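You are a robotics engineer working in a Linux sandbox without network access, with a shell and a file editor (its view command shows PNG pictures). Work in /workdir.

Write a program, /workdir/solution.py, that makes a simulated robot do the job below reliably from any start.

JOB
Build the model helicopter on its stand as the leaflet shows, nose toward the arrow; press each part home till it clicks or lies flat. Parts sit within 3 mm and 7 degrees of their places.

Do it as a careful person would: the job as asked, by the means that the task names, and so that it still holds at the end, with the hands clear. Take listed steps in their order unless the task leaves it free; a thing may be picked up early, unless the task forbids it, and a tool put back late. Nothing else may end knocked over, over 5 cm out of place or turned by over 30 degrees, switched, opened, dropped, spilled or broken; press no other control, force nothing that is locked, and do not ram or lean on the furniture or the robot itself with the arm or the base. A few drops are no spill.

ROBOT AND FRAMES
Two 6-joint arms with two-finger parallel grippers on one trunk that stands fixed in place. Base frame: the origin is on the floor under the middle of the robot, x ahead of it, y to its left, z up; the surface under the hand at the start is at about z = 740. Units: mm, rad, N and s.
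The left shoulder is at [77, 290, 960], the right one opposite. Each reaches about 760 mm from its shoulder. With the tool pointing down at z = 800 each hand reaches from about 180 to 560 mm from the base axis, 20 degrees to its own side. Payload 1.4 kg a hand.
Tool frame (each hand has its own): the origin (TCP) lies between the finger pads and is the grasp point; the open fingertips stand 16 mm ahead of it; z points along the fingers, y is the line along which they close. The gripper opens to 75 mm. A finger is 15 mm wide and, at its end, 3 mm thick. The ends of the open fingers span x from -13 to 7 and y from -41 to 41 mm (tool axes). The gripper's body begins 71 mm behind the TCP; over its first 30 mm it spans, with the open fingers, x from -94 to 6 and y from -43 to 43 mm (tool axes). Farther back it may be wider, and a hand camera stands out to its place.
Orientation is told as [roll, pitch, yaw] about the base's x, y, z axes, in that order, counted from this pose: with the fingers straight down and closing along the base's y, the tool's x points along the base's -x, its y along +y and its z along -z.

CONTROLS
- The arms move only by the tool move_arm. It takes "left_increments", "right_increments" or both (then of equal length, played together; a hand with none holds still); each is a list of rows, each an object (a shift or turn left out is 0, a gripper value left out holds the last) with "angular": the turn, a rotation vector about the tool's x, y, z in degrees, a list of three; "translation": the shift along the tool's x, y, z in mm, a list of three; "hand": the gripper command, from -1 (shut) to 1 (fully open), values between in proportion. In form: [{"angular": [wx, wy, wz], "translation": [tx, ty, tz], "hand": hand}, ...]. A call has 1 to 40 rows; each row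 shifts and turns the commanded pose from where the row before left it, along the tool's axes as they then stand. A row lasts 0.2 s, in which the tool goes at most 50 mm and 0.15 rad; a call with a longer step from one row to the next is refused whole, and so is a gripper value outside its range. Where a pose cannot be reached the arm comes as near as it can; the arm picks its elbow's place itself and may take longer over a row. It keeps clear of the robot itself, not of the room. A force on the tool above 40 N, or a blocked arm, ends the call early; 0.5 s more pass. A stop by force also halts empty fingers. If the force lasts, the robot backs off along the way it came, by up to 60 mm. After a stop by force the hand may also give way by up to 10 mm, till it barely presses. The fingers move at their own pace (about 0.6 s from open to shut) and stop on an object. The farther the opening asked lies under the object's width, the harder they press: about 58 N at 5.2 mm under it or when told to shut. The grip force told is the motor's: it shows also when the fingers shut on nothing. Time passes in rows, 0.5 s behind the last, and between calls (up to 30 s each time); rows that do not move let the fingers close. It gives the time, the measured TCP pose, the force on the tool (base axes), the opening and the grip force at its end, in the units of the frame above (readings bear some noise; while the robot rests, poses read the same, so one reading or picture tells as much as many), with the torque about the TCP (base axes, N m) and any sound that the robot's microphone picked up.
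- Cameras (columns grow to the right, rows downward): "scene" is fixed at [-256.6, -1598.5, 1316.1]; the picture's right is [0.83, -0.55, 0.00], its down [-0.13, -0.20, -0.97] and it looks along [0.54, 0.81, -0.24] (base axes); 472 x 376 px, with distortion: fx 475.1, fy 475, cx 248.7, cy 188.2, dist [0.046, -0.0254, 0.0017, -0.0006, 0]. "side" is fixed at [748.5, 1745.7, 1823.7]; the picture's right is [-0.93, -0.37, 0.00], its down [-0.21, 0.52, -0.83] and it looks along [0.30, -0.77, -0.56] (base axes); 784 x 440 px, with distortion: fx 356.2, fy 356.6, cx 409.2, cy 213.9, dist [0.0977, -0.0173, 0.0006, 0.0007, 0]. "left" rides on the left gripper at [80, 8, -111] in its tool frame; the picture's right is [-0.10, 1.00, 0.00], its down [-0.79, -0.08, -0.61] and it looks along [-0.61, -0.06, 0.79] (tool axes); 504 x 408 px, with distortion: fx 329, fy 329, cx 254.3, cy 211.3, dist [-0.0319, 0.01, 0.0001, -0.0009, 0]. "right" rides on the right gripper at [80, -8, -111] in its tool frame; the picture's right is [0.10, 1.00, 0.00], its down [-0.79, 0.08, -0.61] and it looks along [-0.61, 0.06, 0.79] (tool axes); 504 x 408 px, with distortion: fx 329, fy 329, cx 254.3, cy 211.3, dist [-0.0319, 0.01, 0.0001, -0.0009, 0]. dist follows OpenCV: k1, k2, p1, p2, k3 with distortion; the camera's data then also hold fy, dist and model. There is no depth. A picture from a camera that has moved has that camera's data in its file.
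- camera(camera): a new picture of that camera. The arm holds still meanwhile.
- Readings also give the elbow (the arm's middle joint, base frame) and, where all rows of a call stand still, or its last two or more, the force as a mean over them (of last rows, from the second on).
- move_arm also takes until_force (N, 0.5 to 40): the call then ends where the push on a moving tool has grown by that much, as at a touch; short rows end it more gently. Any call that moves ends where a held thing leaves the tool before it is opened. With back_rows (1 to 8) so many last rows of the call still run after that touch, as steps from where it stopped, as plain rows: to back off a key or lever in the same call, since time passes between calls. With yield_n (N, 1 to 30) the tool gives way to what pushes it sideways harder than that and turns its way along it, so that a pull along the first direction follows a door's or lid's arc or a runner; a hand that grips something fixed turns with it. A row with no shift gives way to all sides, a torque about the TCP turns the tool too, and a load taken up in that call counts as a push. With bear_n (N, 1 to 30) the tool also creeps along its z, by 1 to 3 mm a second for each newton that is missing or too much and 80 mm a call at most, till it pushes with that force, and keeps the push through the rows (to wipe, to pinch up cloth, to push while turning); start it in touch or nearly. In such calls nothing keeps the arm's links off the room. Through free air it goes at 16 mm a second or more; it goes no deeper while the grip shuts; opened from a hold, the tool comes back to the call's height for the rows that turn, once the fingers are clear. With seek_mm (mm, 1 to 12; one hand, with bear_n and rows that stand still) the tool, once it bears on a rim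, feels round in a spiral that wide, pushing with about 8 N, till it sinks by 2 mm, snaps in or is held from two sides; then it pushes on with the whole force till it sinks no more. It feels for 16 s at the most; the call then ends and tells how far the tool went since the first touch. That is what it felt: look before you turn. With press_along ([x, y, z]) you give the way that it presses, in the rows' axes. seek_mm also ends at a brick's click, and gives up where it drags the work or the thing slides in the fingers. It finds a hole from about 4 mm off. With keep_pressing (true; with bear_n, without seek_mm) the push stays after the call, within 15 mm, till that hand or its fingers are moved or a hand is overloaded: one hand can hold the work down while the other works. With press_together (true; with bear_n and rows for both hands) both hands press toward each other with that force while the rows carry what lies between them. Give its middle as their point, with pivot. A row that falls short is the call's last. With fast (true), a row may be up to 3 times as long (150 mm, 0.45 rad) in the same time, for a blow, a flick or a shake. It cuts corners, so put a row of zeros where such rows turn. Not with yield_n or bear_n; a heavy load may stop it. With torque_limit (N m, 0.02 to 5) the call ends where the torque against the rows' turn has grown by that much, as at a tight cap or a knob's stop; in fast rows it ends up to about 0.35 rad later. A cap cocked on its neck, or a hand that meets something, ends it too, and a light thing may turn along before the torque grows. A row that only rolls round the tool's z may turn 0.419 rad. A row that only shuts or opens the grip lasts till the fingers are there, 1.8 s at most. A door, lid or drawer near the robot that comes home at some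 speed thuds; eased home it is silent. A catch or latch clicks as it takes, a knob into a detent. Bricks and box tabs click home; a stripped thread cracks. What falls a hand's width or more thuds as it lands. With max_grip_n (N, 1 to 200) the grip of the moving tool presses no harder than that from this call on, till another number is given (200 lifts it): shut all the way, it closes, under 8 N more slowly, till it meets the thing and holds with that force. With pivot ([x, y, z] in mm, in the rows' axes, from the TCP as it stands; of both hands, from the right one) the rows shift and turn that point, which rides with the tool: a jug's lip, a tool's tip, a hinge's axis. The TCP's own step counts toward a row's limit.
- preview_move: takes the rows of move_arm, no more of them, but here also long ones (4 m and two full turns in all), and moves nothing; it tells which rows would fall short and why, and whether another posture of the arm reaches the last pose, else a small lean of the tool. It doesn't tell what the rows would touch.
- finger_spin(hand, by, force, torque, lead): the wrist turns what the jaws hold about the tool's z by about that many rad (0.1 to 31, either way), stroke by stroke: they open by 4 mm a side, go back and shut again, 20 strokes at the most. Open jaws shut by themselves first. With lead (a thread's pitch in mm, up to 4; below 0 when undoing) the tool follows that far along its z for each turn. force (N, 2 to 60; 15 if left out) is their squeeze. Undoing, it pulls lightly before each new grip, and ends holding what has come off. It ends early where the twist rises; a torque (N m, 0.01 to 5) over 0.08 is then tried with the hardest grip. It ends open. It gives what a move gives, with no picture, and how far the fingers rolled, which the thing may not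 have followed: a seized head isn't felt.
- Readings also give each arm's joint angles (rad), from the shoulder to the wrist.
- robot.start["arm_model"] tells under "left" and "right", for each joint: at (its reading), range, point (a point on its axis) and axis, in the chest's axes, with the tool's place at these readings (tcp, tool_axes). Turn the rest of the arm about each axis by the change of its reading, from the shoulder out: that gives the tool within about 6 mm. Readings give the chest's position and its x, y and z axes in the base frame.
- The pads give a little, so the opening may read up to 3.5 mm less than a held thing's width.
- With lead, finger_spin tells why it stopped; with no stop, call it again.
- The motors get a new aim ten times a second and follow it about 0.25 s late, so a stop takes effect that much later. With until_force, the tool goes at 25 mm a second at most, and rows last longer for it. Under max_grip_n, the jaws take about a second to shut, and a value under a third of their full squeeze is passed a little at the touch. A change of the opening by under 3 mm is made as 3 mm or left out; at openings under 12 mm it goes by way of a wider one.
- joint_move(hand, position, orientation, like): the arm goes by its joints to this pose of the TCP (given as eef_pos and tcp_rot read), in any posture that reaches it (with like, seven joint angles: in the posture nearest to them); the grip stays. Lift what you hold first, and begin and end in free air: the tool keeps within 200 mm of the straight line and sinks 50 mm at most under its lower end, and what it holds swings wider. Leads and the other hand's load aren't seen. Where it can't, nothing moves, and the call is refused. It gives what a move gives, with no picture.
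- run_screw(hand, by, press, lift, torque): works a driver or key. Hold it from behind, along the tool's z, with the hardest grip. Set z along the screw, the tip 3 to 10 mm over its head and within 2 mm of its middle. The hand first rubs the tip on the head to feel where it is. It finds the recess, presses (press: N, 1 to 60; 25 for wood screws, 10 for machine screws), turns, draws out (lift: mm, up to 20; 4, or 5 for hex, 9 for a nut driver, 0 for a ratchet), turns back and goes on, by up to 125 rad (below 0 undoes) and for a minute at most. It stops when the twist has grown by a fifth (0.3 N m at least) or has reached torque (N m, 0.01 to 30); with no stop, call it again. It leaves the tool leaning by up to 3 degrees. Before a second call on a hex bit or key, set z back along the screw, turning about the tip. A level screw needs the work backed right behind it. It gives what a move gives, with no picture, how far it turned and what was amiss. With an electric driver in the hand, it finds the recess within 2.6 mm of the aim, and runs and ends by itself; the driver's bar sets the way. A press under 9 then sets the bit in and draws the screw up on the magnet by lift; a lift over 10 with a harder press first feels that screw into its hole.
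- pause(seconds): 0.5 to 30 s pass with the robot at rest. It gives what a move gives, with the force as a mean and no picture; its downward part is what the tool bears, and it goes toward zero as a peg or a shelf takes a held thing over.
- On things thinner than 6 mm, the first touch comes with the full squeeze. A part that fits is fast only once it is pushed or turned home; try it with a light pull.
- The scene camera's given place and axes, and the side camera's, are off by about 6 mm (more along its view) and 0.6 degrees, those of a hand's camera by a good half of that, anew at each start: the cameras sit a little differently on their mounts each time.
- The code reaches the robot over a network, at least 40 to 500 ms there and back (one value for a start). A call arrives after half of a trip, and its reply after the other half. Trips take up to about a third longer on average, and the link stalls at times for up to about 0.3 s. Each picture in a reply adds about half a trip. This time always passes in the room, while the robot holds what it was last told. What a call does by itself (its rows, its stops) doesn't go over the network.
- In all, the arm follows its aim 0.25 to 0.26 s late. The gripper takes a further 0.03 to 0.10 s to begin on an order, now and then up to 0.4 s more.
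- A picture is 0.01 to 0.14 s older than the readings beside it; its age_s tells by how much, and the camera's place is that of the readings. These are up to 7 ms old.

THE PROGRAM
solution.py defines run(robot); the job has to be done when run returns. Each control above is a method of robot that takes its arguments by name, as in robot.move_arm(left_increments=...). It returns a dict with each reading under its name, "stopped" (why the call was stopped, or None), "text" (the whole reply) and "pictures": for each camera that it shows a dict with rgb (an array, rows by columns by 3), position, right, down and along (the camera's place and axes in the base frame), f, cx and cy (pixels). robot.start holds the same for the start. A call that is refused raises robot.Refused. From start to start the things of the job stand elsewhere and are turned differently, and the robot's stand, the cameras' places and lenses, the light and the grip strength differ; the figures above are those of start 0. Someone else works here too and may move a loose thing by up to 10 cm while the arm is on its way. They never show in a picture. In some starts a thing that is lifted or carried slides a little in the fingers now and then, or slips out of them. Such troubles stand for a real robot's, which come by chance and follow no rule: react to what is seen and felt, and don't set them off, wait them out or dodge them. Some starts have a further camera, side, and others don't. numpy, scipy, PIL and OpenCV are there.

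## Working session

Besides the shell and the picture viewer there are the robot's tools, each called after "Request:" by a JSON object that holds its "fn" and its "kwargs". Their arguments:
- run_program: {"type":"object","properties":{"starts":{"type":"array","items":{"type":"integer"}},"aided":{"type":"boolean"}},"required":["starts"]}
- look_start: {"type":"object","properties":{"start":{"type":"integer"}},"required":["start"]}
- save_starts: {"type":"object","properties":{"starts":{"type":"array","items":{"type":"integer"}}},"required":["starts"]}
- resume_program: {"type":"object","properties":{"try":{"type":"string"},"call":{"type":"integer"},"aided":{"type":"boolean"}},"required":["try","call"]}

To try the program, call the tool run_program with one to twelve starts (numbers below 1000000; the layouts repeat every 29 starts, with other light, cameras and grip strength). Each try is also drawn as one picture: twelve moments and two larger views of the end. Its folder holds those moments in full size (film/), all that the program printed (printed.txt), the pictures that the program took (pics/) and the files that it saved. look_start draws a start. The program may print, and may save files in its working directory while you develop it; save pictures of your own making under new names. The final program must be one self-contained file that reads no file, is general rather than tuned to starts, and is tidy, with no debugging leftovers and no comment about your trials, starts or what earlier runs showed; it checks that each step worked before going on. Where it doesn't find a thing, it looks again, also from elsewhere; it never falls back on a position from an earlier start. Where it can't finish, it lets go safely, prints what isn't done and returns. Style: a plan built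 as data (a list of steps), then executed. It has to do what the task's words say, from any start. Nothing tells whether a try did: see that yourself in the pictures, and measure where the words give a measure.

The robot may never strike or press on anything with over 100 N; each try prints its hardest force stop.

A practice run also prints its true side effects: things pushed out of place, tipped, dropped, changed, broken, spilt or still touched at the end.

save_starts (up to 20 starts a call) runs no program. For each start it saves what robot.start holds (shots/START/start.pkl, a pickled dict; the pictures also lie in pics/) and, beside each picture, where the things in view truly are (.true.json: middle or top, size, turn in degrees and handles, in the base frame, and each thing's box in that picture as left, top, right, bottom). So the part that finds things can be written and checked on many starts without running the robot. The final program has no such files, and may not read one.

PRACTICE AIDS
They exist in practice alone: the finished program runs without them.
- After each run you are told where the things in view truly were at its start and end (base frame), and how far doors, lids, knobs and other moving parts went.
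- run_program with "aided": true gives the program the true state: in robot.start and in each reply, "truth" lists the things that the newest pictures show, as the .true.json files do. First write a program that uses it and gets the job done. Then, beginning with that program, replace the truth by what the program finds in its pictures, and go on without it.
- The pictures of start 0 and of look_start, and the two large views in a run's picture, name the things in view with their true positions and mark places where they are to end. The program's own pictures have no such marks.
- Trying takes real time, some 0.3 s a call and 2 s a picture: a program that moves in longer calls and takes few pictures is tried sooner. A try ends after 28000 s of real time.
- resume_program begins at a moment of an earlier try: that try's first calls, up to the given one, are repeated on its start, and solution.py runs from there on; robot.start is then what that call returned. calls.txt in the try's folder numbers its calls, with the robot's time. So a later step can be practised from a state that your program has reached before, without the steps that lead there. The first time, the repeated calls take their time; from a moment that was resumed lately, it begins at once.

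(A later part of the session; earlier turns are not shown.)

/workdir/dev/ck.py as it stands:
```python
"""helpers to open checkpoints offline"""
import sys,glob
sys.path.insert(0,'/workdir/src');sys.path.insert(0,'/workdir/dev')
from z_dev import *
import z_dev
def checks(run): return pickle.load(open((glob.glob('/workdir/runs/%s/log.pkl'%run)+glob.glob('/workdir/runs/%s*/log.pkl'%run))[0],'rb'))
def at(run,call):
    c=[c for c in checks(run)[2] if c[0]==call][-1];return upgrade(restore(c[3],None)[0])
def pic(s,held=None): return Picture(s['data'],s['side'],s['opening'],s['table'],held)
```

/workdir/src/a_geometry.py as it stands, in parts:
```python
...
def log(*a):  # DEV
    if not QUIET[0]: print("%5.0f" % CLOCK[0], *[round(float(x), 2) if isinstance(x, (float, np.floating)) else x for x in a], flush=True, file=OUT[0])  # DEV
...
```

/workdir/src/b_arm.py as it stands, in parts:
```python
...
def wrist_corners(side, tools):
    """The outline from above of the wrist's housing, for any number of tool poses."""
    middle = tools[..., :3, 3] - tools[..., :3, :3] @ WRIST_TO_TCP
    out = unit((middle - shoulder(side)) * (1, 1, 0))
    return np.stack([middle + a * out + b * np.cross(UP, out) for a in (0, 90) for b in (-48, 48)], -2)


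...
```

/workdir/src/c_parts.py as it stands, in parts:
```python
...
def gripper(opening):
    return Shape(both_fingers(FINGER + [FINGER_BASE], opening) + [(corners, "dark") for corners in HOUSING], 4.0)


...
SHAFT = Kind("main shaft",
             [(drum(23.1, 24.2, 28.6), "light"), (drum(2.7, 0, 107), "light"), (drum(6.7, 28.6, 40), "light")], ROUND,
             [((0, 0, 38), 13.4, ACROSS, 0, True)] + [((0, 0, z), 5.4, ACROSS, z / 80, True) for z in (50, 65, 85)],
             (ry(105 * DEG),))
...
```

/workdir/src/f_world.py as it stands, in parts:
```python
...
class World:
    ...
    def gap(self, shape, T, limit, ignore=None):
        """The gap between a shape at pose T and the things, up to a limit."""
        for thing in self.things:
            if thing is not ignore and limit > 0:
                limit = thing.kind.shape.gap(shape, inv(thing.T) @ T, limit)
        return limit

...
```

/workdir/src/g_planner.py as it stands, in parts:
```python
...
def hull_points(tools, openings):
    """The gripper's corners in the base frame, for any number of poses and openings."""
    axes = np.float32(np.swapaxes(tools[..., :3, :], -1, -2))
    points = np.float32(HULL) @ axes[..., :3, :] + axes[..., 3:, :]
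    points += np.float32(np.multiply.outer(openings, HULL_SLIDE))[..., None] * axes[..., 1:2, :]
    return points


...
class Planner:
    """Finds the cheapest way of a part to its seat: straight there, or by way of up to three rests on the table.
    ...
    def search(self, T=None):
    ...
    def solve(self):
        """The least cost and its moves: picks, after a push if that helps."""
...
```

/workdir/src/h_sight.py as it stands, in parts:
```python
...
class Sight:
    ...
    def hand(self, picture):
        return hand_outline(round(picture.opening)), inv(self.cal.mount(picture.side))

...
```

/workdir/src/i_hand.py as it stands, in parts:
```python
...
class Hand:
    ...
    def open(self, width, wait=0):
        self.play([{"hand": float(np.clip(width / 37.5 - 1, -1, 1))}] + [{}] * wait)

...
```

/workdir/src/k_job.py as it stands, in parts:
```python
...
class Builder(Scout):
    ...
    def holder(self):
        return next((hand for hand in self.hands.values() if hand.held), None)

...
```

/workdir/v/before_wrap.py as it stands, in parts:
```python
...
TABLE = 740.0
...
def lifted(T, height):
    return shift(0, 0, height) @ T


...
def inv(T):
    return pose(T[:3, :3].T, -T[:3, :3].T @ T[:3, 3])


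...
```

```bash
cd /workdir && cat src/g_planner.py
```

```text
from f_world import *
# ---------------------------------------------------------------- planning

MOVE_COST = 4.0
TAKE_MARGIN, LEAVE_MARGIN = 11, 7
HOVER = 30.0
HULL = np.vstack([corners for corners, _ in both_fingers(FINGER + [FINGER_BASE], 0.01)] + HOUSING)
HULL_SLIDE = np.sign(HULL[:, 1]) * (HULL[:, 2] > -73) * (np.abs(HULL[:, 1]) < 40) / 2
HULL_ROOM = 1.5 + 5 * ramp(HULL[:, 2], 0, -60)
PUSH_TURNS = np.array([rz(aside * DEG) @ ry(-lean * DEG) @ rz(roll * DEG) @ FINGERS_DOWN for aside, lean, roll
                       in product(range(-100, 101, 25), range(15, 56, 5), (-105, -80, -40, 0, 40, 80, 105))])


def hull_points(tools, openings):
    """The gripper's corners in the base frame, for any number of poses and openings."""
    axes = np.float32(np.swapaxes(tools[..., :3, :], -1, -2))
    points = np.float32(HULL) @ axes[..., :3, :] + axes[..., 3:, :]
    points += np.float32(np.multiply.outer(openings, HULL_SLIDE))[..., None] * axes[..., 1:2, :]
    return points


def tightness(gap):
    return 0.25 * (5 - gap) ** 2 if gap > 1.2 else np.inf


def skews(kind, T, taking):
    """The turns, as rotation vectors, that the shutting jaws may give a resting part.

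    A rotor tips on its hub as a blade is pinched, and tips back when let go; a short part that is taken squares up.
    """
    if kind in ROTORS and T[2, 2] > 0.9:
        return np.outer((0, -24, 24, -31, 31, -38, 38), T[:3, 0]) * DEG
    if taking and kind.shape.radius < 69 and (kind.folds < ROUND or T[2, 2] < 0.9):
        return np.outer((0, -18, 18, -33, 33), UP) * DEG
    return np.zeros((1, 3))


class Station:
    """A pose at which a part is taken or left, with what each hand, grip and turn of the part costs there."""

    def __init__(self, planner, world, T, rise=HOVER, seat=False, taking=False):
        self.planner, self.world, self.T, self.rise, self.seat, self.checked = planner, world, T, rise, seat, set()
        kind, grips, parts = planner.kind, planner.grips, T @ planner.kind.turns
        turns = Rotation.from_rotvec(np.zeros((1, 3)) if seat else skews(kind, T, taking))
        R = turns.as_matrix()
        down, tilt = (np.einsum("saj,gj->gsa", R[:, 2] @ parts[:, :3, :3], grips[:, :3, axis]) for axis in (2, 1))
        usable = (planner.fits | (not seat))[:, None] & ((planner.widths[:, None] < 3) | (R[:, 2, 2] > 0.99))
        g, turn, a = np.nonzero((down < -0.15) & (np.abs(tilt) * planner.widths[:, None, None] < 8) & usable[:, None])
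        tools, skew, tipped = parts[turn] @ grips[g], turns.magnitude()[a], R[a, 2, 2] < 0.99
        middles = tools[:, :3, 3] + 8 * tools[:, :3, 2]
        tools[:, :3, :3] = R[a] @ tools[:, :3, :3]
        tools[:, :3, 3] = middles - 8 * tools[:, :3, 2]
        tools[:, :3, 3] += (5 * tipped * np.sign(tools[:, 2, 1]))[:, None] * tools[:, :3, 1]
        openings = np.where(tipped, planner.widths[g] + 4, (planner.widths[g] + 16 * np.sin(skew)) / np.cos(skew))
        openings += LEAVE_MARGIN if seat else TAKE_MARGIN
        points = hull_points(tools, openings)
        low = (points[..., 2] - TABLE - HULL_ROOM).min(1)
        keep = np.flatnonzero(low > -7 * (g == len(kind.grips)) - tipped)
        self.grip, self.turn, self.skew, self.tools = (a[keep] for a in (g, turn, skew, tools))
        self.openings = openings[keep].clip(0, 75)
        lean, tilt = np.arccos(-self.tools[:, 2, 2].clip(-1, 1)), np.arcsin(self.tools[:, 2, 1])
        cost = (lean / (0.65 if seat else 1.0)) ** 2 + (tilt * planner.widths[self.grip] / 5) ** 2
        cost += seat * (6 * ramp(-self.tools[:, 2, 0], 0.26, 0.67) + body_cost(points[keep] - (22, 0, 20)))
        cost += (self.skew / 0.3) ** 2 + 1.5 * (self.skew != 0) - 2.5 * tipped[keep]
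        cost += 2.2 * ramp(low[keep], 2, -7) + world.crowding(points[keep])
        way = self.tools, lifted(self.tools, rise), backed(self.tools, rise)
        self.cost = np.array([cost + world.strain(side, *way) for side in SIDE])
        self.gather()

    def gather(self):
        self.best = np.full((len(SIDE), len(self.planner.grips)), np.inf)
        for best, cost in zip(self.best, self.cost):
            np.minimum.at(best, self.grip, cost)

    def overhang(self, shape, tool):
        """The cost of passing close by the model on the way down to a tool pose, and of the model blocking the view."""
        gap, hidden = 14, False
        eyes = [move(backed(tool, height), CAMERA_MOUNT["left"][:3, 3] * (1, 0, 1)) for height in (0, HOVER)]
        way = [tool] + [lifted(backed(tool, HOVER), h) for h in range(0, 151, 30)]
        for T, part in product(way, self.world.fitted[2:]):
            sway = 10 * (part.kind in ROTORS)
            gap = part.kind.shape.gap(shape, inv(part.T) @ T, gap + sway) - sway if gap > 0 else 0
        for eye, part in product(eyes, self.world.fitted):
            ray = (move(tool, [[0, 0, 8]]) - eye) @ part.T[:3, :3]
            hidden |= part.kind.shape.hit(move(inv(part.T), eye), ray, 3)[0][0] < 1
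        return 12 * ramp(gap, 14, 0) ** 2 + 2.5 * hidden

    def confirm(self, k):
        """Adds the cost of near misses to a choice; tells whether that had been done before."""
        if k in self.checked:
            return True
        planner, tool, g = self.planner, self.tools[k], self.grip[k]
        shape = gripper(round(self.openings[k]))
        if planner.grip_is_free(g):
            part = self.T @ planner.kind.turns[self.turn[k]]
            way = [backed(tool, h) for h in np.arange(0, self.rise + 1, 10)]
            gap = min(planner.kind.shape.gap(shape, inv(part) @ T, 3.5) for T in way[:4]) + 1.5
            gap = max(gap, 2 * (g == len(planner.kind.grips)))
            for T in way:
                gap = self.world.gap(shape, T, gap, planner.part)
            self.cost[:, k] += tightness(gap) + (0 if self.seat else self.overhang(shape, tool))
        else:
            self.cost[:, self.grip == g] = np.inf
        self.checked.add(k)
        self.gather()
        return False


class Pick:
    """One hand's cheapest use of a grip at a station."""

    def __init__(self, station, hand, grip):
        planner, k = station.planner, np.where(station.grip == grip, station.cost[hand], np.inf).argmin()
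        self.station, self.index, self.side = station, k, list(SIDE)[hand]
        self.tool, self.opening, self.skew = station.tools[k], station.openings[k], station.skew[k]
        self.grip, self.width, self.fits = planner.grips[grip], planner.widths[grip], planner.fits[grip]
        self.part = self.tool @ inv(self.grip)


class Push:
    """A stroke with shut fingers at a part's middle that slides it away from a place where it cannot be gripped."""

    def __init__(self, world, part, heading, distance):
        (behind, aside, _), shape = rz(heading).T, part.kind.shape
        middle = move(part.T, shape.middle)
        points = move(part.T, shape.probes) - middle
        inline = points[np.abs(points @ aside) < 7]
        spot, height = middle + (inline @ behind).max() * behind, middle[2] + inline[:, 2].max() - TABLE
        R = rz(heading) @ PUSH_TURNS
        overhang = np.maximum(0, R[:, :, 2] @ behind / -R[:, 2, 2])
        R, overhang = R[overhang < 1.05], overhang[overhang < 1.05]
        tools, ends = np.tile(np.eye(4), (2, len(R), 1, 1))
        for poses, back in ((tools, 7 + 0.8 * height * overhang), (ends, np.full(len(R), 2 - distance))):
            tips = spot + np.outer(back, behind)
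            tips[:, 2] = TABLE + 3 + np.abs(R[:, 2, :2]) @ (5.6, 2.8)
            poses[:, :3, :3], poses[:, :3, 3] = R, tips - 16 * R[:, :, 2]
        way = [shift(*-length * behind) @ part.T for length in np.linspace(0, distance, 6)]
        points = hull_points(tools, 0.0)
        cost = 2 * MOVE_COST + distance / 30 + 3 * np.arccos(-tools[:, 2, 2]) ** 2
        cost += world.crowding(np.hstack([points, hull_points(ends, 0.0)]))
        cost += 6 * sum(world.gap(shape, T, 2, part) < 2 for T in way[1:])
        cost[(points[..., 2] - TABLE < HULL_ROOM).any(1)] = np.inf
        costs = np.array([cost + world.strain(side, tools, lifted(tools, HOVER), ends) for side in SIDE])
        self.cost, self.after = np.inf, way[-1]
        for hand, k in zip(*np.unravel_index(costs.argsort(axis=None)[:60], costs.shape)):
            if costs[hand, k] >= self.cost:
                break
            gap = shape.gap(gripper(0), inv(part.T) @ tools[k], 5)
            for share in np.linspace(0, 1, 10) if gap > 1.2 else ():
                gap = world.gap(gripper(0), tools[k] + share * (ends[k] - tools[k]), gap, part)
            if costs[hand, k] + tightness(gap) < self.cost:
                self.cost, self.side = costs[hand, k] + tightness(gap), list(SIDE)[hand]
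                self.tool, self.end = tools[k], ends[k]


class Swing:
    """A stroke with the fingers either side of a blade that spins a fitted rotor back toward its place."""

    OPENING = 48

    def __init__(self, world, rotor):
        choices = list(product(map(blade, (80, 100, 118)), rotor.kind.turns, EITHER_WAY, range(-45, 46, 15)))
        grips = np.array([end @ pose(A, middle) @ pose(ry(lean * DEG) @ FINGERS_DOWN) @ shift(0, 0, -6)
                          for (middle, _), end, A, lean in choices])
        arcs = np.array([pose(rz(angle)) @ grips for angle in np.linspace(0, np.clip(-rotor.turn, -0.5, 0.5), 4)])
        tools, shape = rotor.T @ arcs, gripper(self.OPENING)
        cost = np.arccos(-grips[:, 2, 2].clip(-1, 1)) ** 2 + world.crowding(hull_points(tools[0], self.OPENING))
        costs = np.array([cost + world.strain(side, *tools, *backed(tools, HOVER)) for side in SIDE])
        self.cost = np.inf
        for hand, k in zip(*np.unravel_index(costs.argsort(axis=None), costs.shape)):
            if costs[hand, k] >= self.cost:
                break
            gap = rotor.kind.shape.gap(shape, grips[k], 12)
            for T, height in product(tools[:, k], (0, HOVER)):
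                gap = world.gap(shape, backed(T, height), gap, rotor)
            if costs[hand, k] + tightness(gap / 2.4) < self.cost:
                self.cost, self.side = costs[hand, k] + tightness(gap / 2.4), list(SIDE)[hand]
                self.arc, self.width = arcs[:, k], choices[k][0][1]


class Planner:
    """Finds the cheapest way of a part to its seat: straight there, or by way of up to three rests on the table.

    If other steps come first, the part has to be put down where it can be taken again after them.
    """

    def __init__(self, world, step, part=None, held=None):
        self.world, self.kind, self.part, self.held = world, step.kind, part, held
        self.first, self.free = world.steps_before(step), {}
        grips = self.kind.grips + ([(held.grip, held.width, 0, held.fits)] if held else [])
        self.grips, self.widths, self.costs, self.fits = (np.array(column) for column in zip(*grips))
        self.costs += sum(1.5 * ramp(unlikeness(self.grips, grip, 20), 0.6, 0.1)
                          for kind, grip in world.mishaps if kind is self.kind)
        later = world.after(self.first, part)
        self.goal = Station(self, later, later.seat(step), step.entry + 10, seat=True)
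        self.rests, self.lies = [], 0

    def grip_is_free(self, g):
        if g not in self.free:
            shut = gripper(round(self.widths[g]) + 2)
            self.free[g] = g == len(self.kind.grips) or self.kind.shape.gap(shut, self.grips[g], 1) > 0
        return self.free[g]

    def cheapest(self, start):
        """The cost and the picks, taking and leaving in turn, that are cheapest by what is known so far."""
        first = start.best if start else np.full_like(self.goal.best, np.inf)
        if self.held:
            first[list(SIDE).index(self.held.side), -1] = 0
        onward, layers = [self.goal.best + self.costs + MOVE_COST], []
        table = np.array([station.best for station in self.rests])
        for _ in range(3 if self.rests else 0):
            layers.append(table + (table + onward[-1]).min((1, 2), keepdims=True))
            onward.append(layers[-1].min(0) + self.costs + MOVE_COST)
        totals = first + np.array(onward)
        totals[0] += np.inf if self.first else 0
        level, hand, grip = np.unravel_index(totals.argmin(), totals.shape)
        if np.isinf(totals.min()):
            return np.inf, []
        picks = [Pick(start, hand, grip)] if start else []
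        for i in reversed(range(level)):
            station = self.rests[layers[i][:, hand, grip].argmin()]
            picks.append(Pick(station, hand, grip))
            hand, grip = np.unravel_index((station.best + onward[i]).argmin(), station.best.shape)
            picks.append(Pick(station, hand, grip))
        return totals.min(), picks + [Pick(self.goal, hand, grip)]

    def search(self, T=None):
        start = None
        if self.part:
            start = Station(self, self.world, T, taking=True)
            if np.isinf(start.best.min()):
                return np.inf, []
        while True:
            cost, picks = self.cheapest(start)
            if all([pick.station.confirm(pick.index) for pick in picks]):
                lies = self.kind.any_rests + self.kind.perches if np.isinf(cost) and self.lies else self.kind.rests
                if cost < 2 * MOVE_COST + 1 or len(lies) <= self.lies:
                    return cost, picks
                crowded = self.world.after(self.first, self.part, keep=True)
                self.rests += [Station(self, crowded, rest)
                               for rest in crowded.free_rests(self.kind, lies[self.lies:], self.part)]
                self.lies = len(lies)

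    def solve(self):
        """The least cost and its moves: picks, after a push if that helps."""
        cost, moves = self.search(self.part and self.part.T)
        if self.part and not self.part.sunk and cost > (8 if self.kind in ROTORS else 6) * MOVE_COST:
            pushes = [Push(self.world, self.part, heading * DEG, distance)
                      for heading, distance in product(range(0, 360, 40), (45, 80))]
            for push in sorted(pushes, key=lambda push: push.cost):
                if push.cost + MOVE_COST < cost:
                    onward, picks = self.search(push.after)
                    if push.cost + onward < cost:
                        cost, moves = push.cost + onward, [push] + picks
        return cost, moves
```

```bash
cd /workdir && sed -n 1,216p src/c_parts.py
```

```text
from b_arm import *
# ---------------------------------------------------------------- the gripper and the kit

FINGER = [[(5.3, 0, 16), (5.3, 2.8, 16), (-5.6, 0, 16), (-5.6, 2.2, 16), (5.4, 7.6, -11.1), (5.4, 1, -11.1),
           (-18, 0, 2.2), (-44.8, 0, -40)],
          [(5.4, 7.6, -11.1), (5.4, 1, -11.1), (5.5, 22.8, -48), (5.5, 4, -48), (-42.8, 0.5, -40)]]
FINGER_BASE = box(-62, 6, 0, 23, -72, -46)
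HOUSING = [box(-94, 6, -45, 45, -175, -71),
           np.array([(x, y, z) for x, z in ((62, -123), (96, -97), (111, -116), (77, -143)) for y in (-30, 30)], float),
           box(-80, 77, -25, 25, -150, -123), box(-85, -3, -40, 40, -270, -175)]


def both_fingers(solids, opening):
    return [(np.add(corners, (0, opening / 2, 0)) * (1, side, 1), "dark") for corners in solids for side in (-1, 1)]


@cache
def fingers(opening):
    return Shape(both_fingers(FINGER, opening))


@cache
def gripper(opening):
    return Shape(both_fingers(FINGER + [FINGER_BASE], opening) + [(corners, "dark") for corners in HOUSING], 4.0)


def placed(x, y, turn, rest):
    return pose(rz(turn), (x, y, 0)) @ rest


# A place to grip a part: frames have their y along the closing line, about which the fingers may lean by so many
# degrees; depths say how far short of the middle the tool point stops; fits, whether the part can be fitted so.
Pinch = namedtuple("Pinch", "middle width frames cost fits lean depths", defaults=(150, (5, 8.5, 12)))


class Kind:
    """A kind of thing: its shape (z up as built, nose toward -x), the ways it can lie and the ways to grip it.

    folds: how many turns about z leave it the same. lies: its rotations as it usually rests on the table.
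    perches: rotations in which it may be let go although it then tips a little farther.
    reversible: whether it has the same shape upside down.
    """

    def __init__(self, name, solids, folds=1, pinches=(), lies=(np.eye(3),), perches=(), reversible=False):
        self.name, self.shape, self.folds, self.reversible = name, Shape(solids), folds, reversible
        self.turns = np.array([pose(rz(2 * np.pi * i / folds)) for i in range(folds)])
        self.rests, self.perches = ([self.resting(R) for R in rotations] for rotations in (lies, perches))
        self.grips = [(pose(A, p.middle) @ pose(ry(lean * DEG) @ FINGERS_DOWN) @ shift(0, 0, -depth), p.width,
                       p.cost + 0.12 * (depth - 5), p.fits)
                      for p in starmap(Pinch, pinches) for A in p.frames for depth in p.depths
                      for lean in range(-p.lean, p.lean + 1, 5)]

    def resting(self, R):
        """The pose on the table with this rotation, and the turn after which it looks the same again."""
        period = 1 if abs(R[2, 2]) < 0.99 else (self.folds < ROUND) / self.folds
        return pose(R, (0, 0, TABLE - (self.shape.vertices @ R[2]).min())), 2 * np.pi * period

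    @cached_property
    def any_rests(self):
        """The usual rests and those in which it may end after a fall."""
        rests = list(self.rests)
        for down in self.shape.undersides():
            if self.reversible and down[2] > 0.9:
                continue
            if all((self.turns[:, :3, :3] @ down @ -rest[2, :3]).max() < 0.93 for rest, _ in rests):
                rests.append(self.resting(Rotation.align_vectors([-UP], [down])[0].as_matrix()))
        return rests

    def nearest(self, T, other):
        """Of the poses that look the same as T, the one that is turned most like the other."""
        turn = inv(T) @ other
        angle = np.arctan2(turn[1, 0] - turn[0, 1], turn[0, 0] + turn[1, 1])
        pitch = 2 * np.pi / self.folds
        return T @ pose(rz(angle if self.folds == ROUND else pitch * np.round(angle / pitch)))

    def offset(self, T, other):
        """The turn and the shift, in the frame of T, that bring a thing to the other pose."""
        return untwist(inv(T) @ self.nearest(other, T))

    def alike(self, T, other):
        offset = self.offset(T, other)
        return norm(offset[:3]) < 0.3 and norm(offset[3:]) < 9


def headings(*degrees):
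    return [rz(a * DEG) for a in degrees]


def stand_solids():
    solids = [(box(-68.2, -46.1, 2.9, 9.3, 10, 12), "gold"),
              (plate([(-68.2, 15, 11), (-68.2, -2.7, 11), (-85.9, 6.1, 11)], (0, 0, 2)), "gold"),
              (box(-89.7, 89.7, -51.7, 51.7, 2.7, 11.95), "slate"), (box(-70, 70, -32, 32, 0, 2.7), "dark")]
    for y in (-34, 34):
        for s in (-1, 1):
            solids += [(box(-15.7, 15.7, y + 4.15 * s, y + 7.5 * s, 11.95, 19), "dark"),
                       (box(57.1 * s, 61.8 * s, y - 5.7, y + 5.7, 11.95, 17.1), "dark")]
    return solids


def gear_solids():
    solids = [box(-37.9, 37.9, -14.8, 14.8, 19, 27.7)]
    for s in (-1, 1):
        solids += [rod((-55, 34 * s, 3), (55, 34 * s, 3), 2.85), drum(2.8, 27.7, 33.2, 28 * s)]
        for x in (-30, 30):
            solids += [rod((x, 34 * s, 3), (x, 27.4 * s, 17), 2.1), rod((x, 27.4 * s, 17), (x, 14 * s, 22.4), 2.1)]
    return [(corners, "light") for corners in solids]


def frame_solids():
    solids = [(corners, "dark") for corners in (
        box(-94.8, -41.2, -20, 20, 7.9, 12.6), box(-107, -41.2, -23.3, 23.3, 0, 7.9),
        box(-41.2, 107, -16, 16, 0, 7.9), box(-91.6, -44.3, -12.9, 12.9, 7.9, 12.65))]
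    for x, outer, inner, top in ((-24, 12.7, 9.7, 16.2), (34, 12.7, 9.7, 16.2), (5, 6.9, 3.2, 35.6)):
        solids += [(drum(outer, 7.9, top, x), "light"), (drum(inner, 7.9, top + 0.05, x), "dark")]
    for x, half, top in ((65.1, 14.4, 12.5), (93.7, 11.4, 15.5)):
        solids += [(box(x - 11.45, x + 11.45, -half, half, 7.9, top), "light"),
                   (box(x - 8.5, x + 8.5, 3 - half, half - 3, 7.9, top + 0.05), "dark")]
    return solids


def tail_solids():
    fins = [plate([(88.2, 0, 23.6), (x, 0, z), (x + 9.5, 0, z), (108, 0, 23.6)], (0, 1.4, 0))
            for x, z in ((107, 49.9), (100.4, 0))]
    wing = plate([(x, y, 27.6) for x, y in ((62.3, 0), (76.2, 20), (83.3, 20), (83.3, -20), (76.2, -20))], (0, 0, 1.4))
    return [(box(-8, 8, -7.5, 7.5, 0, 31.4), "dark"), (rod((8, 0, 23.6), (122.2, 0, 23.6), 2.67), "light")] + [
        (corners, "red") for corners in fins + [wing]]


def canopy_solids():
    ribs = np.array([(-46.5, 3.1, 3.8), (-39, 10.9, 13.5), (-26, 18.5, 23.8), (-9, 23.3, 33.5), (8, 23.3, 40.3),
                     (25, 23.3, 43.2), (46.5, 23.3, 43.2)])

    def skin(stations, start, count, proud):
        angles = np.linspace(start, np.pi - start, count)
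        c, s = np.cos(angles), np.abs(np.sin(angles))
        return np.vstack([np.c_[np.full(count, x), (np.interp(x, *ribs.T[:2]) + proud) * np.sign(c) * np.abs(c) ** 0.64,
                                (np.interp(x, *ribs.T[::2]) + proud) * s ** 0.64] for x in stations])

    return [(skin(ribs[:, 0], 0, 15, 0), "red"), (skin((-19.4, -9, 8, 21.6), 0.63, 11, 0.3), "dark")]


def blade(x):
    """The middle and the width of a rotor's blade at a distance from its hub."""
    return np.array([x, (x - 35) / 15.7, 10.7]), 21.4 - (x - 35) / 12.35


def rotor_solids(colour, pitch):
    outline = [middle + side * width / 2 * np.array([0, 1, pitch])
               for middle, width in (((7.5, 0, 10.7), 7), blade(35), blade(134)) for side in (-1, 1)]
    return [(drum(8.8, 0, 13.6), colour), (drum(3, 1, 13.65), "dark")] + [
        (plate(np.array(outline) * (s, s, 1), (0, 0, 1.4)), colour) for s in (-1, 1)]


def rotor_pinches(pitch):
    """The hub across the blades; its base along them, to turn a fallen rotor over; a blade's faces at either edge."""
    pinches = [((0, 0, 9.5), 17.6, frames, cost, True) for frames, cost in HUB_GRIPS] + [
        ((0, 0, 2), 17.6, headings(90), 1, False)]
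    for (middle, width), side, (A, cost) in product(map(blade, (50, 75, 100, 122)), (-1, 1), zip(EITHER_WAY, (0.5, 0))):
        pinches.append((middle + side * width / 2 * np.array([0, 1, pitch]), 1.4, [rx(pitch - side * 90 * DEG) @ A],
                        cost + middle[0] / 80, False, 25, (7.5, 9.5)))
    return pinches


def flybar_solids():
    return [(drum(7.7, 0, 17.4), "light")] + [
        solid for s in (-1, 1) for solid in ((rod((7 * s, 0, 13), (58.2 * s, 0, 13), 0.9), "light"),
                                             (rod((58.2 * s, 0, 13), (72 * s, 0, 13), 3.3), "dark"))]


def sleeve(colour, radius, height, bore):
    return [(drum(radius, 0, height), colour), (drum(bore, 1, height + 0.05), "dark")]


ROUND = 24
ACROSS, EITHER_WAY, ON_EDGE = headings(0), headings(0, 180), [rx(88 * DEG)]
HUB_GRIPS = [(headings(a, -a) if a else ACROSS, (a / 35) ** 2) for a in (0, 12, 24)]
STAND = Kind("stand", stand_solids())
BLOCK = Kind("shaft block", [(box(-24.8, 24.8, -19.8, 19.8, 0, 29.7), "brown"), (drum(3.6, 1, 29.75), "dark")], 2)
GEAR = Kind("landing gear", gear_solids(), 2, [((x, 0, 24), 29.6, ACROSS, abs(x) / 20, True) for x in (-12, 0, 12)])
FRAME = Kind("frame", frame_solids(), 1, [((-3, 0, 6.5), 32, EITHER_WAY, 0, True),
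                                          ((5, 0, 30), 13.8, headings(*range(0, 360, 30)), 1.5, True)])
MOTOR = Kind("motor", [(drum(9.05, 3.1, 25.8), "light"), (drum(9.0, 0, 3.1), "dark"), (drum(4.0, 29.5, 35), "gold")],
             ROUND, [((0, 0, z), 18, ACROSS, abs(z - 16) / 12, True) for z in (15, 18, 21)], (ry(90 * DEG), np.eye(3)))
RECEIVER = Kind("receiver",
                [(box(-7.75, 7.75, -10.75, 10.75, 0, 17.7), "green"), (box(-4.2, 4.2, -5.2, 5.2, 10, 17.75), "dark")],
                2, [((x, 0, 14), 21.5, ACROSS, abs(x) / 2, True) for x in (0, -4, 4)]
                + [((0, 0, z), 15.5, headings(90), 0, z > 9) for z in (14, 4)])
BATTERY = Kind("battery", [(rounded(box(-23, 23, -12, 12, 0, 18), 2), "blue")], 2,
               [((0, 0, 14), 23, ACROSS, 0, True), ((0, 0, 14), 45, headings(90), 0.7, True)], reversible=True)
SHAFT = Kind("main shaft",
             [(drum(23.1, 24.2, 28.6), "light"), (drum(2.7, 0, 107), "light"), (drum(6.7, 28.6, 40), "light")], ROUND,
             [((0, 0, 38), 13.4, ACROSS, 0, True)] + [((0, 0, z), 5.4, ACROSS, z / 80, True) for z in (50, 65, 85)],
             (ry(105 * DEG),))
TAIL = Kind("tail boom", tail_solids(), 1, [((0, 0, 24), 15, EITHER_WAY, 0, True)] + [
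    ((x, 0, 23.6), 5.3, [rx(a * DEG) @ A for a in (-55, -45, -35, 0, 35, 45, 55) for A in EITHER_WAY], 1, False)
    for x in (28, 44)], (np.eye(3), ry(-8.3 * DEG) @ rx(90 * DEG), ry(-8.3 * DEG) @ rx(-90 * DEG)))
CANOPY = Kind("canopy", canopy_solids(), 1,
              [((x, 0, 17), 46.4, EITHER_WAY, abs(x - 12) / 20, True) for x in (6, 20)]
              + [((x, 0, 12), 46.4, [ry(np.pi) @ A for A in EITHER_WAY], 0, False, 80) for x in (0, 15)],
              perches=[ry(105 * DEG)])
SWASHPLATE = Kind("swashplate", sleeve("blue", 12.4, 11.8, 3.2), ROUND,
                  [((0, 0, 9), 24.8, ACROSS, 0, True)], reversible=True)
LOWER_ROTOR = Kind("lower rotor", rotor_solids("dark", 0.12), 2, rotor_pinches(0.12), perches=ON_EDGE)
SPACER = Kind("spacer", sleeve("gold", 7.4, 17.5, 4.4), ROUND,
              [((x, 0, 13), 14.8, ACROSS, abs(x), True) for x in (0, -2.5, 2.5)], reversible=True)
UPPER_ROTOR = Kind("upper rotor", rotor_solids("red", -0.12), 2, rotor_pinches(-0.12), perches=ON_EDGE)
FLYBAR = Kind("flybar", flybar_solids(), 2,
              [((0, 0, 13), 15.3, frames, cost, True) for frames, cost in HUB_GRIPS]
              + [((0, 0, 4), 15.3, [ry(np.pi) @ A for A in headings(90, -90)], 1, False, 100)]
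              + [((24, 0, 13) + 1.5 * roll[:, 2], 1.8, [roll @ A for A in EITHER_WAY], 3, False)
                 for roll in (rx(64 * DEG), rx(-64 * DEG))], perches=[rx(112 * DEG)])
IN_BLOCK = shift(0, 0, 5.8)
BLOCK_WITH_SHAFT = Kind("shaft in its block",
                        BLOCK.shape.pieces + [(move(IN_BLOCK, c), colour) for c, colour in SHAFT.shape.pieces], 2)
```

```bash
cd /workdir && cat src/f_world.py | sed -n 1,200p; cat > /tmp/jam.py <<'E'
import sys
sys.path.insert(0,'/workdir/dev')
from ck import *
for call in (432,459,546):
    b=at('050_start152',call); w=b.world; hand=b.holder(); held=hand.held
    step=held.step
    seat=w.seat(step)
    cost,moves=Planner(w,step,held=held).solve()
    pick=moves[0]
    print(call,'cost',cost,'grip t',held.grip[:3,3].round(1),'planned',held.planned[:3,3].round(1))
    tool=pick.tool
    shape=gripper(5)
    for p in w.fitted:
        print('   ',p.kind.name, [round(p.kind.shape.gap(shape,inv(p.T)@lifted(tool,h),15),1) for h in (8,4,0,-3)])
    sh=SHAFT.shape
    only=[gripper(5)]
    print('   table',hull_points(tool,5.0)[:,2].min()-TABLE, 'wrist',wrist_corners(hand.side,tool)[:,2].min()-TABLE)
    print('   finger vs own gear',SHAFT.shape.gap(gripper(12),held.grip,10))
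E
python /tmp/jam.py
```

```text
from e_calibration import *
# ---------------------------------------------------------------- what is on the table

CELL = 5.0
GRID = np.stack(np.meshgrid(np.arange(100, 950, CELL), np.arange(-800, 800, CELL), indexing="ij"), -1)


def on_grid(field, points):
    cells = np.clip(np.round((points[..., :2] - GRID[0, 0]) / CELL).astype(int), 0, np.array(field.shape) - 1)
    return field[cells[..., 0], cells[..., 1]]


def body_cost(points):
    """The cost of sets of points for being near the robot's chest plate, or its mast and shoulders."""
    depths = [np.minimum(front - points[..., 0], top - points[..., 2]).max(-1)
              for front, top in ((185, 885), (115, 1010))]
    return (np.maximum(0, np.maximum(*depths)) / 6) ** 2


def cramp(stand):
    """How much too near to the robot the finished model, or a hand at a seat, comes at this pose of the stand."""
    nearest_seat = min((stand @ place_on_stand(step))[0, 3] for step in PLAN)
    return max(0, 335 - nearest_seat, 205 - move(stand, model_after(tuple(PLAN)).shape.vertices)[:, 0].min())


class Thing(Landmark):
    """A thing at rest; sunk: how deep it sits in or on another; later: the cost of fetching it when its turn comes."""

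    def __init__(self, kind, T, sunk=0.0):
        super().__init__(T)
        self.kind, self.sunk, self.later = kind, sunk, None


class Fitted:
    """A part of the model, which goes where the stand goes."""

    def __init__(self, step, stand):
        self.step, self.kind, self.place, self.stand = step, step.kind, place_on_stand(step), stand

    @property
    def T(self):
        return self.stand.T @ self.place

    @property
    def turn(self):
        """How far it is known to have spun away from its place."""
        return self.kind.offset(place_on_stand(self.step), self.place)[2]


class World:
    """The things in view, the model as far as it is built, and the ground that other things take up.

    It also remembers grips that failed, tool poses that a hand could not get to, and things that were not really there.
    """

    def __init__(self):
        self.cal, self.things, self.stand, self.fitted = Calibration(), [], None, []
        self.room, self.safe_height = np.full(GRID.shape[:2], 100.0), TABLE + 140
        self.clicks, self.mishaps, self.blocked, self.illusions = 0, [], [], []

    def model(self):
        return [self.stand] + self.fitted

    def set_stand(self, stand):
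        self.things = [stand] + self.fitted + [thing for thing in self.things if thing not in self.model() + [stand]]
        self.stand, stand.kind = stand, STAND
        for part in self.fitted:
            part.stand = stand

    def seat(self, step):
        return self.stand.T @ place_on_stand(step)

    def fitted_part(self, kind):
        return next(part for part in self.model() if part.kind is kind)

    def loose(self, kind):
        return [thing for thing in self.things if thing.kind is kind and thing not in self.fitted]

    def done(self):
        return tuple(step for step in PLAN if any(part.step is step for part in self.fitted))

    def todo(self):
        return [step for step in PLAN if step not in self.done()]

    def steps_before(self, step):
        return self.todo()[:self.todo().index(step)]

    def missing(self):
        """The kinds of which fewer parts are known than the steps still need."""
        needed = [step.kind for step in self.todo()]
        return [kind for kind in dict.fromkeys(needed) if len(self.loose(kind)) < needed.count(kind)]

    def build(self, step):
        self.fitted.append(Fitted(step, self.stand))
        self.things.append(self.fitted[-1])
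        return self.fitted[-1]

    def unbuild(self, part):
        self.fitted.remove(part)
        self.things.remove(part)

    def after(self, steps, spare=None, keep=False):
        """The world as it will be after these steps, or (keep) with their parts also where they lie now."""
        later = copy(self)
        later.things, later.fitted = list(self.things), list(self.fitted)
        for step in steps:
            for used in [thing for thing in later.loose(step.kind) if thing is not spare and not keep][:1]:
                later.things.remove(used)
            later.build(step)
        return later

    def gap(self, shape, T, limit, ignore=None):
        """The gap between a shape at pose T and the things, up to a limit."""
        for thing in self.things:
            if thing is not ignore and limit > 0:
                limit = thing.kind.shape.gap(shape, inv(thing.T) @ T, limit)
        return limit

    def crowding(self, points):
        """The cost of sets of points for being near the robot's own body, or over ground that is not bare table."""
        inside = np.maximum(0, 12 - on_grid(self.room, points).min(-1))
        return (inside / 22) ** 2 + body_cost(points)

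    def strain(self, side, *tools):
        """The cost of tool poses for bringing the arm near its limits or the room, the worst of the sets given."""
        room = self.cal.reading(side, np.array(tools))[1].min(0)
        cost = np.where(room > 0.02, 2 * ramp(room, 0.3, 0) ** 2 + 8 * ramp(room, 0.12, 0) ** 2, np.inf)
        cost += self.crowding(wrist_corners(side, tools[0]))
        return cost + sum(6 * ramp(unlikeness(np.array(tools), T, 120).min(0), 1.0, 0.4)
                          for hand, T in self.blocked if hand == side)

    def roomier_place(self):
        """A place near its own to which the stand should be slid to give the model room, or None."""
        best, place = cramp(self.stand.T) - 15, None
        for ahead, turn in product((20, 29, 37), (0, -8, 8, -16, 16)):
            T = shift(ahead, 0, 0) @ self.stand.T @ pose(rz(turn * DEG))
            cost = cramp(T) + 0.1 * ahead + 0.4 * abs(turn) + 100 * self.crowding(move(T, STAND.shape.probes))
            if cost < best and self.gap(STAND.shape, T, 15, self.stand) >= 15:
                best, place = cost, T
        return place

    def free_rests(self, kind, lies, ignore):
        """Poses at which a part could be put down with room round it: some for each rest and turn."""
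        taken = self.room <= 0
        for thing in self.things:
            if thing is not ignore:
                cells = np.round((move(thing.T, thing.kind.shape.probes)[:, :2] - GRID[0, 0]) / CELL).astype(np.int32)
                hull = cv2.convexHull(cells[:, ::-1].copy())
                taken |= cv2.fillConvexPoly(np.zeros(taken.shape, np.uint8), hull, 1) > 0
        free = ndimage.distance_transform_edt(~taken & (GRID[..., 0] > 200)) * CELL
        spots, rests = GRID[30:85:4, 70:251:4].reshape(-1, 2), []
        for rest, period in lies:
            for turn in np.arange(0, max(period, 0.01), 30 * DEG):
                outline = move(placed(0, 0, turn, rest), kind.shape.probes[::7])[:, :2]
                around = on_grid(free, spots[:, None] + outline).min(1)
                for y in (-260, 0, 260):
                    score = np.minimum(around, 60) - norm((spots - (380, y)) * (1, 1.5)) / 7 - 1000 * (around < 18)
                    if score.max() > -100:
                        rests.append(placed(*spots[score.argmax()], turn, rest))
        return rests
432 cost 7.056536897299452 grip t [ 4.9 -0.  68.4] planned [ 4.5  0.  67.1]
    landing gear [15, 15, 15, 15]
    frame [15, np.float64(13.7), np.float64(12.0), np.float64(9.6)]
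    motor [15, 15, np.float64(13.0), np.float64(10.1)]
    motor [15, 15, 15, 15]
    receiver [15, 15, 15, 15]
    battery [15, np.float64(13.7), np.float64(12.1), np.float64(10.8)]
   table 65.10449 wrist 150.83456355548128
   finger vs own gear 3.287954647848635
459 cost 7.05682205905264 grip t [ 4.8 -0.  68.3] planned [ 4.5  0.  67.1]
    landing gear [15, 15, 15, 15]
    frame [15, np.float64(13.6), np.float64(12.0), np.float64(9.5)]
    motor [15, 15, np.float64(12.9), np.float64(10.1)]
    motor [15, 15, 15, 15]
    receiver [15, 15, 15, 15]
    battery [15, np.float64(13.7), np.float64(12.1), np.float64(10.8)]
   table 65.06854 wrist 150.7644207877679
   finger vs own gear 3.298471081962808
546 cost 6.15118564879337 grip t [ 9.9  0.  58.1] planned [ 9.8  0.  56.9]
    landing gear [15, 15, 15, 15]
    frame [15, 15, 15, 15]
    motor [15, np.float64(13.7), np.float64(9.8), np.float64(6.9)]
    motor [15, 15, 15, 15]
    receiver [15, 15, 15, 15]
    battery [15, 15, 15, 15]
   table 75.04718 wrist 171.3597135144056
   finger vs own gear 3.1938195301849257
```

```bash
cd /workdir && python - <<'E'
import glob,re
tot=0
for f in sorted(glob.glob('runs/0[3-5]*/log.txt')):
    if int(f[5:8])<36: continue
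    lines=open(f).read().split('\n')
    cur=None;tries=[]
    for l in lines:
        if ' == ' in l:
            cur=l.split('== ')[1] if 'main shaft' in l else None
        elif cur and re.match(r'\s*\d+ land',l):
            tries.append([cur[11:],[]])
        if cur and tries and re.match(r'\s*\d+ (land|low|leg|press \d+) ',l):
            m=re.search(r'h (-?[\d.]+) F \[\s*(\S+)\s+(\S+)\s+(\S+?)\s*\]',l)
            tag=l.split()[1]
            tries[-1][1].append('%s%.0f/%.0f'%({'land':'','low':'l','leg':'f','press':'P'}[tag],float(m[1]),float(m[4])))
        if cur and tries and 'heard' in l: tries[-1][1].append(l.split()[-1].upper())
    for t in tries:
        tot+=1
        s=' '.join(t[1])
        first=[x for x in t[1] if x.startswith('l')]
        if 'SNAP' not in s or len(first)>1 or 'f' in s: print(f[5:-8],t[0],s)
print(tot)
E
```

```text
038_start41 l-64w4 19/0 l8/4 l5/9 l4/9 P2/8 P1/12 P1/18 P0/23 P-1/27 P-6/32
038_start41 l-64w4 26/2 f16/-0 l7/2 l4/7 P3/8 P3/13 P2/18 P1/23 SNAP P-1/28
038_start51 r-55w4 23/2 f16/1 l3/3 l1/7 P1/8 P0/13 SNAP P-0/18
038_start56 l-65w4 25/2 f14/0 l4/2 l2/7 P2/8 P1/13 SNAP P-1/17
042_start59 r-60w4 22/2 f14/0 l3/3 l1/6 P1/8 SNAP P-1/13
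042_start65 l-64w4 15/0 l10/2 l6/7 l5/8 P4/8 P3/13 P2/18 P1/22 P-2/27 SNAP P-10/31
042_start66 r-71w4 17/0 l5/2 l1/8 P0/9 P-1/12 P-2/18 P-3/24 SNAP P-5/27
042_start67 r-69w4 17/-0 l8/2 l6/6 l4/7 P4/9 P4/13 P4/17 P4/23 P2/28 P16/32 P3/6
042_start67 r-60w4 24/2 f14/0 l4/2 P3/7 P3/14 SNAP P2/18
042_start85 l-54w4 16/0 l2/2 l1/6 P0/8 P-1/13 SNAP P-2/18
043_start72 r-54w4 22/3 f13/0 l2/2 P1/7 P1/14 SNAP P-1/17
043_start74 r-59w4 25/2 f13/0 l4/2 l2/7 P2/8 SNAP P0/13
047_start128 l-65w4 17/0 l8/3 l5/7 l3/8 P1/8 P0/13 P-0/18 P-2/23 SNAP P-4/28
047_start139 l-54w5 21/2 f10/0 l1/3 P-1/8 P-2/13 SNAP P-3/18
050_start152 l-65w4 18/0 l7/2 l5/8 P3/10 P1/12 P-1/18 P-2/22 P-4/27 P-10/30
050_start152 l-64w4 19/1 l7/3 l3/7 l2/8 P1/8 P0/12 P-1/18 P-2/22 P-5/27
050_start152 l-64w4 18/-0 l8/3 l6/8 P4/6 P1/13 P-0/18 P-2/22 P-4/27 P-9/30
050_start152 l-54w4 19/-0 l-2/2 P-4/9 P-5/12
45
```

```bash
cd /workdir && grep -n "press\|heard\|==\|relaxed" runs/050_start152/log.txt | awk -F: '$1>250' | cut -c1-130; python - <<'E'
rows=[l.split() for l in open('runs/050_start152/calls.txt')]
rows=[(int(r[0]),float(r[1]),r[3]) for r in rows if r and r[0].isdigit()]
out=[];prev=None
for n,t,k in rows:
    if 990<t<1260:
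        if k=='camera': out.append('\n[%d %.0f]'%(n,t))
        else: out.append('%.1f'%(t-prev))
    prev=t
s=' '.join(out)
for line in s.split('\n'):
    if len(line.split())>16: print(line)
E
cat build.py; sed -n 1,200p src/h_sight.py | grep -n "def \|^class"
```

```text
251: 1023 press 8 [-0.   0.8 -0.4] [-1.  -0.4 -3.8] h -1.8 F [0.7 0.4 8.2]
252: 1026 press 13 [ 0.1  0.6 -0.3] [-1.8  1.  -5.7] h -2.71 F [ 0.9  0.  12.1]
253: 1029    > heard: snap
254: 1029 press 18 [ 0.1  0.3 -0.1] [-2.   1.3 -9.2] h -4.89 F [ 2.2 -0.3 17.2]
255: 1033 relaxed [-0.5  1.5 -0.2] [-0.4 -1.3 -1.7] h -1.54 F [-1.6  0.3  0.8]
257: 1036 == canopy l-10w46 l-10w46
262: 1056 == canopy l-9w46
269: 1082 press 8 [-0.5 -0.5  0. ] [-1.6  0.3 -2.2] h -0.2 F [0.3 0.1 8.2]
270: 1084 press 13 [-0.8 -0.4  0.1] [-2.2  1.7 -4.3] h -1.28 F [-0.3 -0.2 12. ]
271: 1087    > heard: snap
272: 1087 press 18 [-0.9 -0.3 -0.1] [-3.9  0.5 -7.5] h -2.96 F [ 2.7 -0.6 18. ]
273: 1091 relaxed [ 0.3 -0.9 -0. ] [ 0.8  0.1 -0.5] h -0.55 F [-0.2 -0.2 -0.2]
275: 1095 == tail boom l+47/t-44w5 l+52/t45w5 r+10w15 r+10w15
280: 1117 == tail boom l+51/t44w4 r+10w15 r+10w15
284: 1142 == tail boom r+10w15 r+10w15
289: 1175 == tail boom r+9w15
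297: 1201 press 8 [ 0.9  0.3 -0.2] [-0.2 -0.5 -0.6] h 1.13 F [0.2 0.  7. ]
298: 1204 press 13 [ 0.5  0.2 -0.1] [-0.7 -0.3 -2.3] h 1.14 F [ 0.1 -0.2 13.6]
299: 1206    > heard: snap
300: 1206 press 18 [ 0.5  0.2 -0.1] [-0.8 -0.8 -3.9] h 0.4 F [ 0.5  0.6 17. ]
301: 1208 relaxed [ 1.   0.5 -0.1] [ 0.4 -0.7 -0.4] h 0.1 F [2.5 1.7 1.8]
[560 1000] 1.9 1.4 1.2 1.4 1.2 1.3 1.4 1.2 1.2 1.2 1.1 1.2 1.2 1.2 1.2 2.8 1.5 2.6 2.8 3.8 1.0 1.5 1.2 5.2 
[601 1064] 1.6 1.4 1.2 1.4 1.1 1.2 1.4 1.2 1.2 1.2 1.1 2.4 1.8 2.2 2.4 3.3 1.2 1.0 1.6 1.0 8.1 
[670 1186] 1.6 1.4 1.2 1.3 2.0 2.2 1.2 2.2 1.8 2.3 2.0 2.8 1.3 1.6 1.2 7.0
"""python build.py [final] [extra.py]: concatenates src/*.py into solution.py"""
import glob,sys,re
final='final' in sys.argv;out=[]
for f in sorted(glob.glob('/workdir/src/[a-z]_*.py')):
    L=[l for l in open(f).read().split('\n') if not re.match(r'from [a-z]_\w+ import \*',l) and not(final and l.rstrip().endswith('# DEV'))]
    out.append('\n'.join(L).strip('\n'))
s='\n\n\n'.join(out)+'\n'
s=re.sub(r'\n{4,}','\n\n\n',s)
for a in sys.argv[1:]:
    if a.endswith('.py'): s+='\n'+open(a).read()
    elif a.startswith('@'):
        import pickle,base64
        run,call=a[1:].split(':');C=pickle.load(open((glob.glob('/workdir/runs/%s/log.pkl'%run)+glob.glob('/workdir/runs/%s*/log.pkl'%run))[0],'rb'))[2]
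        c=[c for c in C if c[0]==int(call)][0];print(c[:3]);s+='RESUME=%r\n'%base64.b64encode(c[3])
    elif '=' in a: s+=a+'\n'
compile(s,'s','exec');open('/workdir/solution.py','w').write(s);print(len(s.split('\n')),'lines')
8:def hand_outline(opening):
13:def on_table(thing, turn, travel):
18:def better(narrow, wide, lead):
23:def fit_turned(picture, kind, T, cov, screens, span):
34:class Held:
37:    def __init__(self, step, pick, grip, doubt, width):
44:class Sight:
47:    def __init__(self, world):
50:    def hand(self, picture):
53:    def screens(self, picture, shape, T, ignore):
66:    def hidden(self, picture):
75:    def learn_mount(self, picture):
84:    def fit(self, picture, thing, doubt):
88:    def shows(self, picture, thing):
92:    def measure(self, picture, thing):
101:    def locate(self, picture, thing):
111:    def measure_grip(self, picture, step, part, pick):
129:    def follow_grip(self, picture, held):
154:    def fit_model(self, picture):
170:    def fit_part(self, picture, model, part, play, span=6, height=0):
179:    def spot(self, picture, model, part):
183:    def misplacement(self, picture, part, rise):
199:    def judge(self, kind, T, finders):
```

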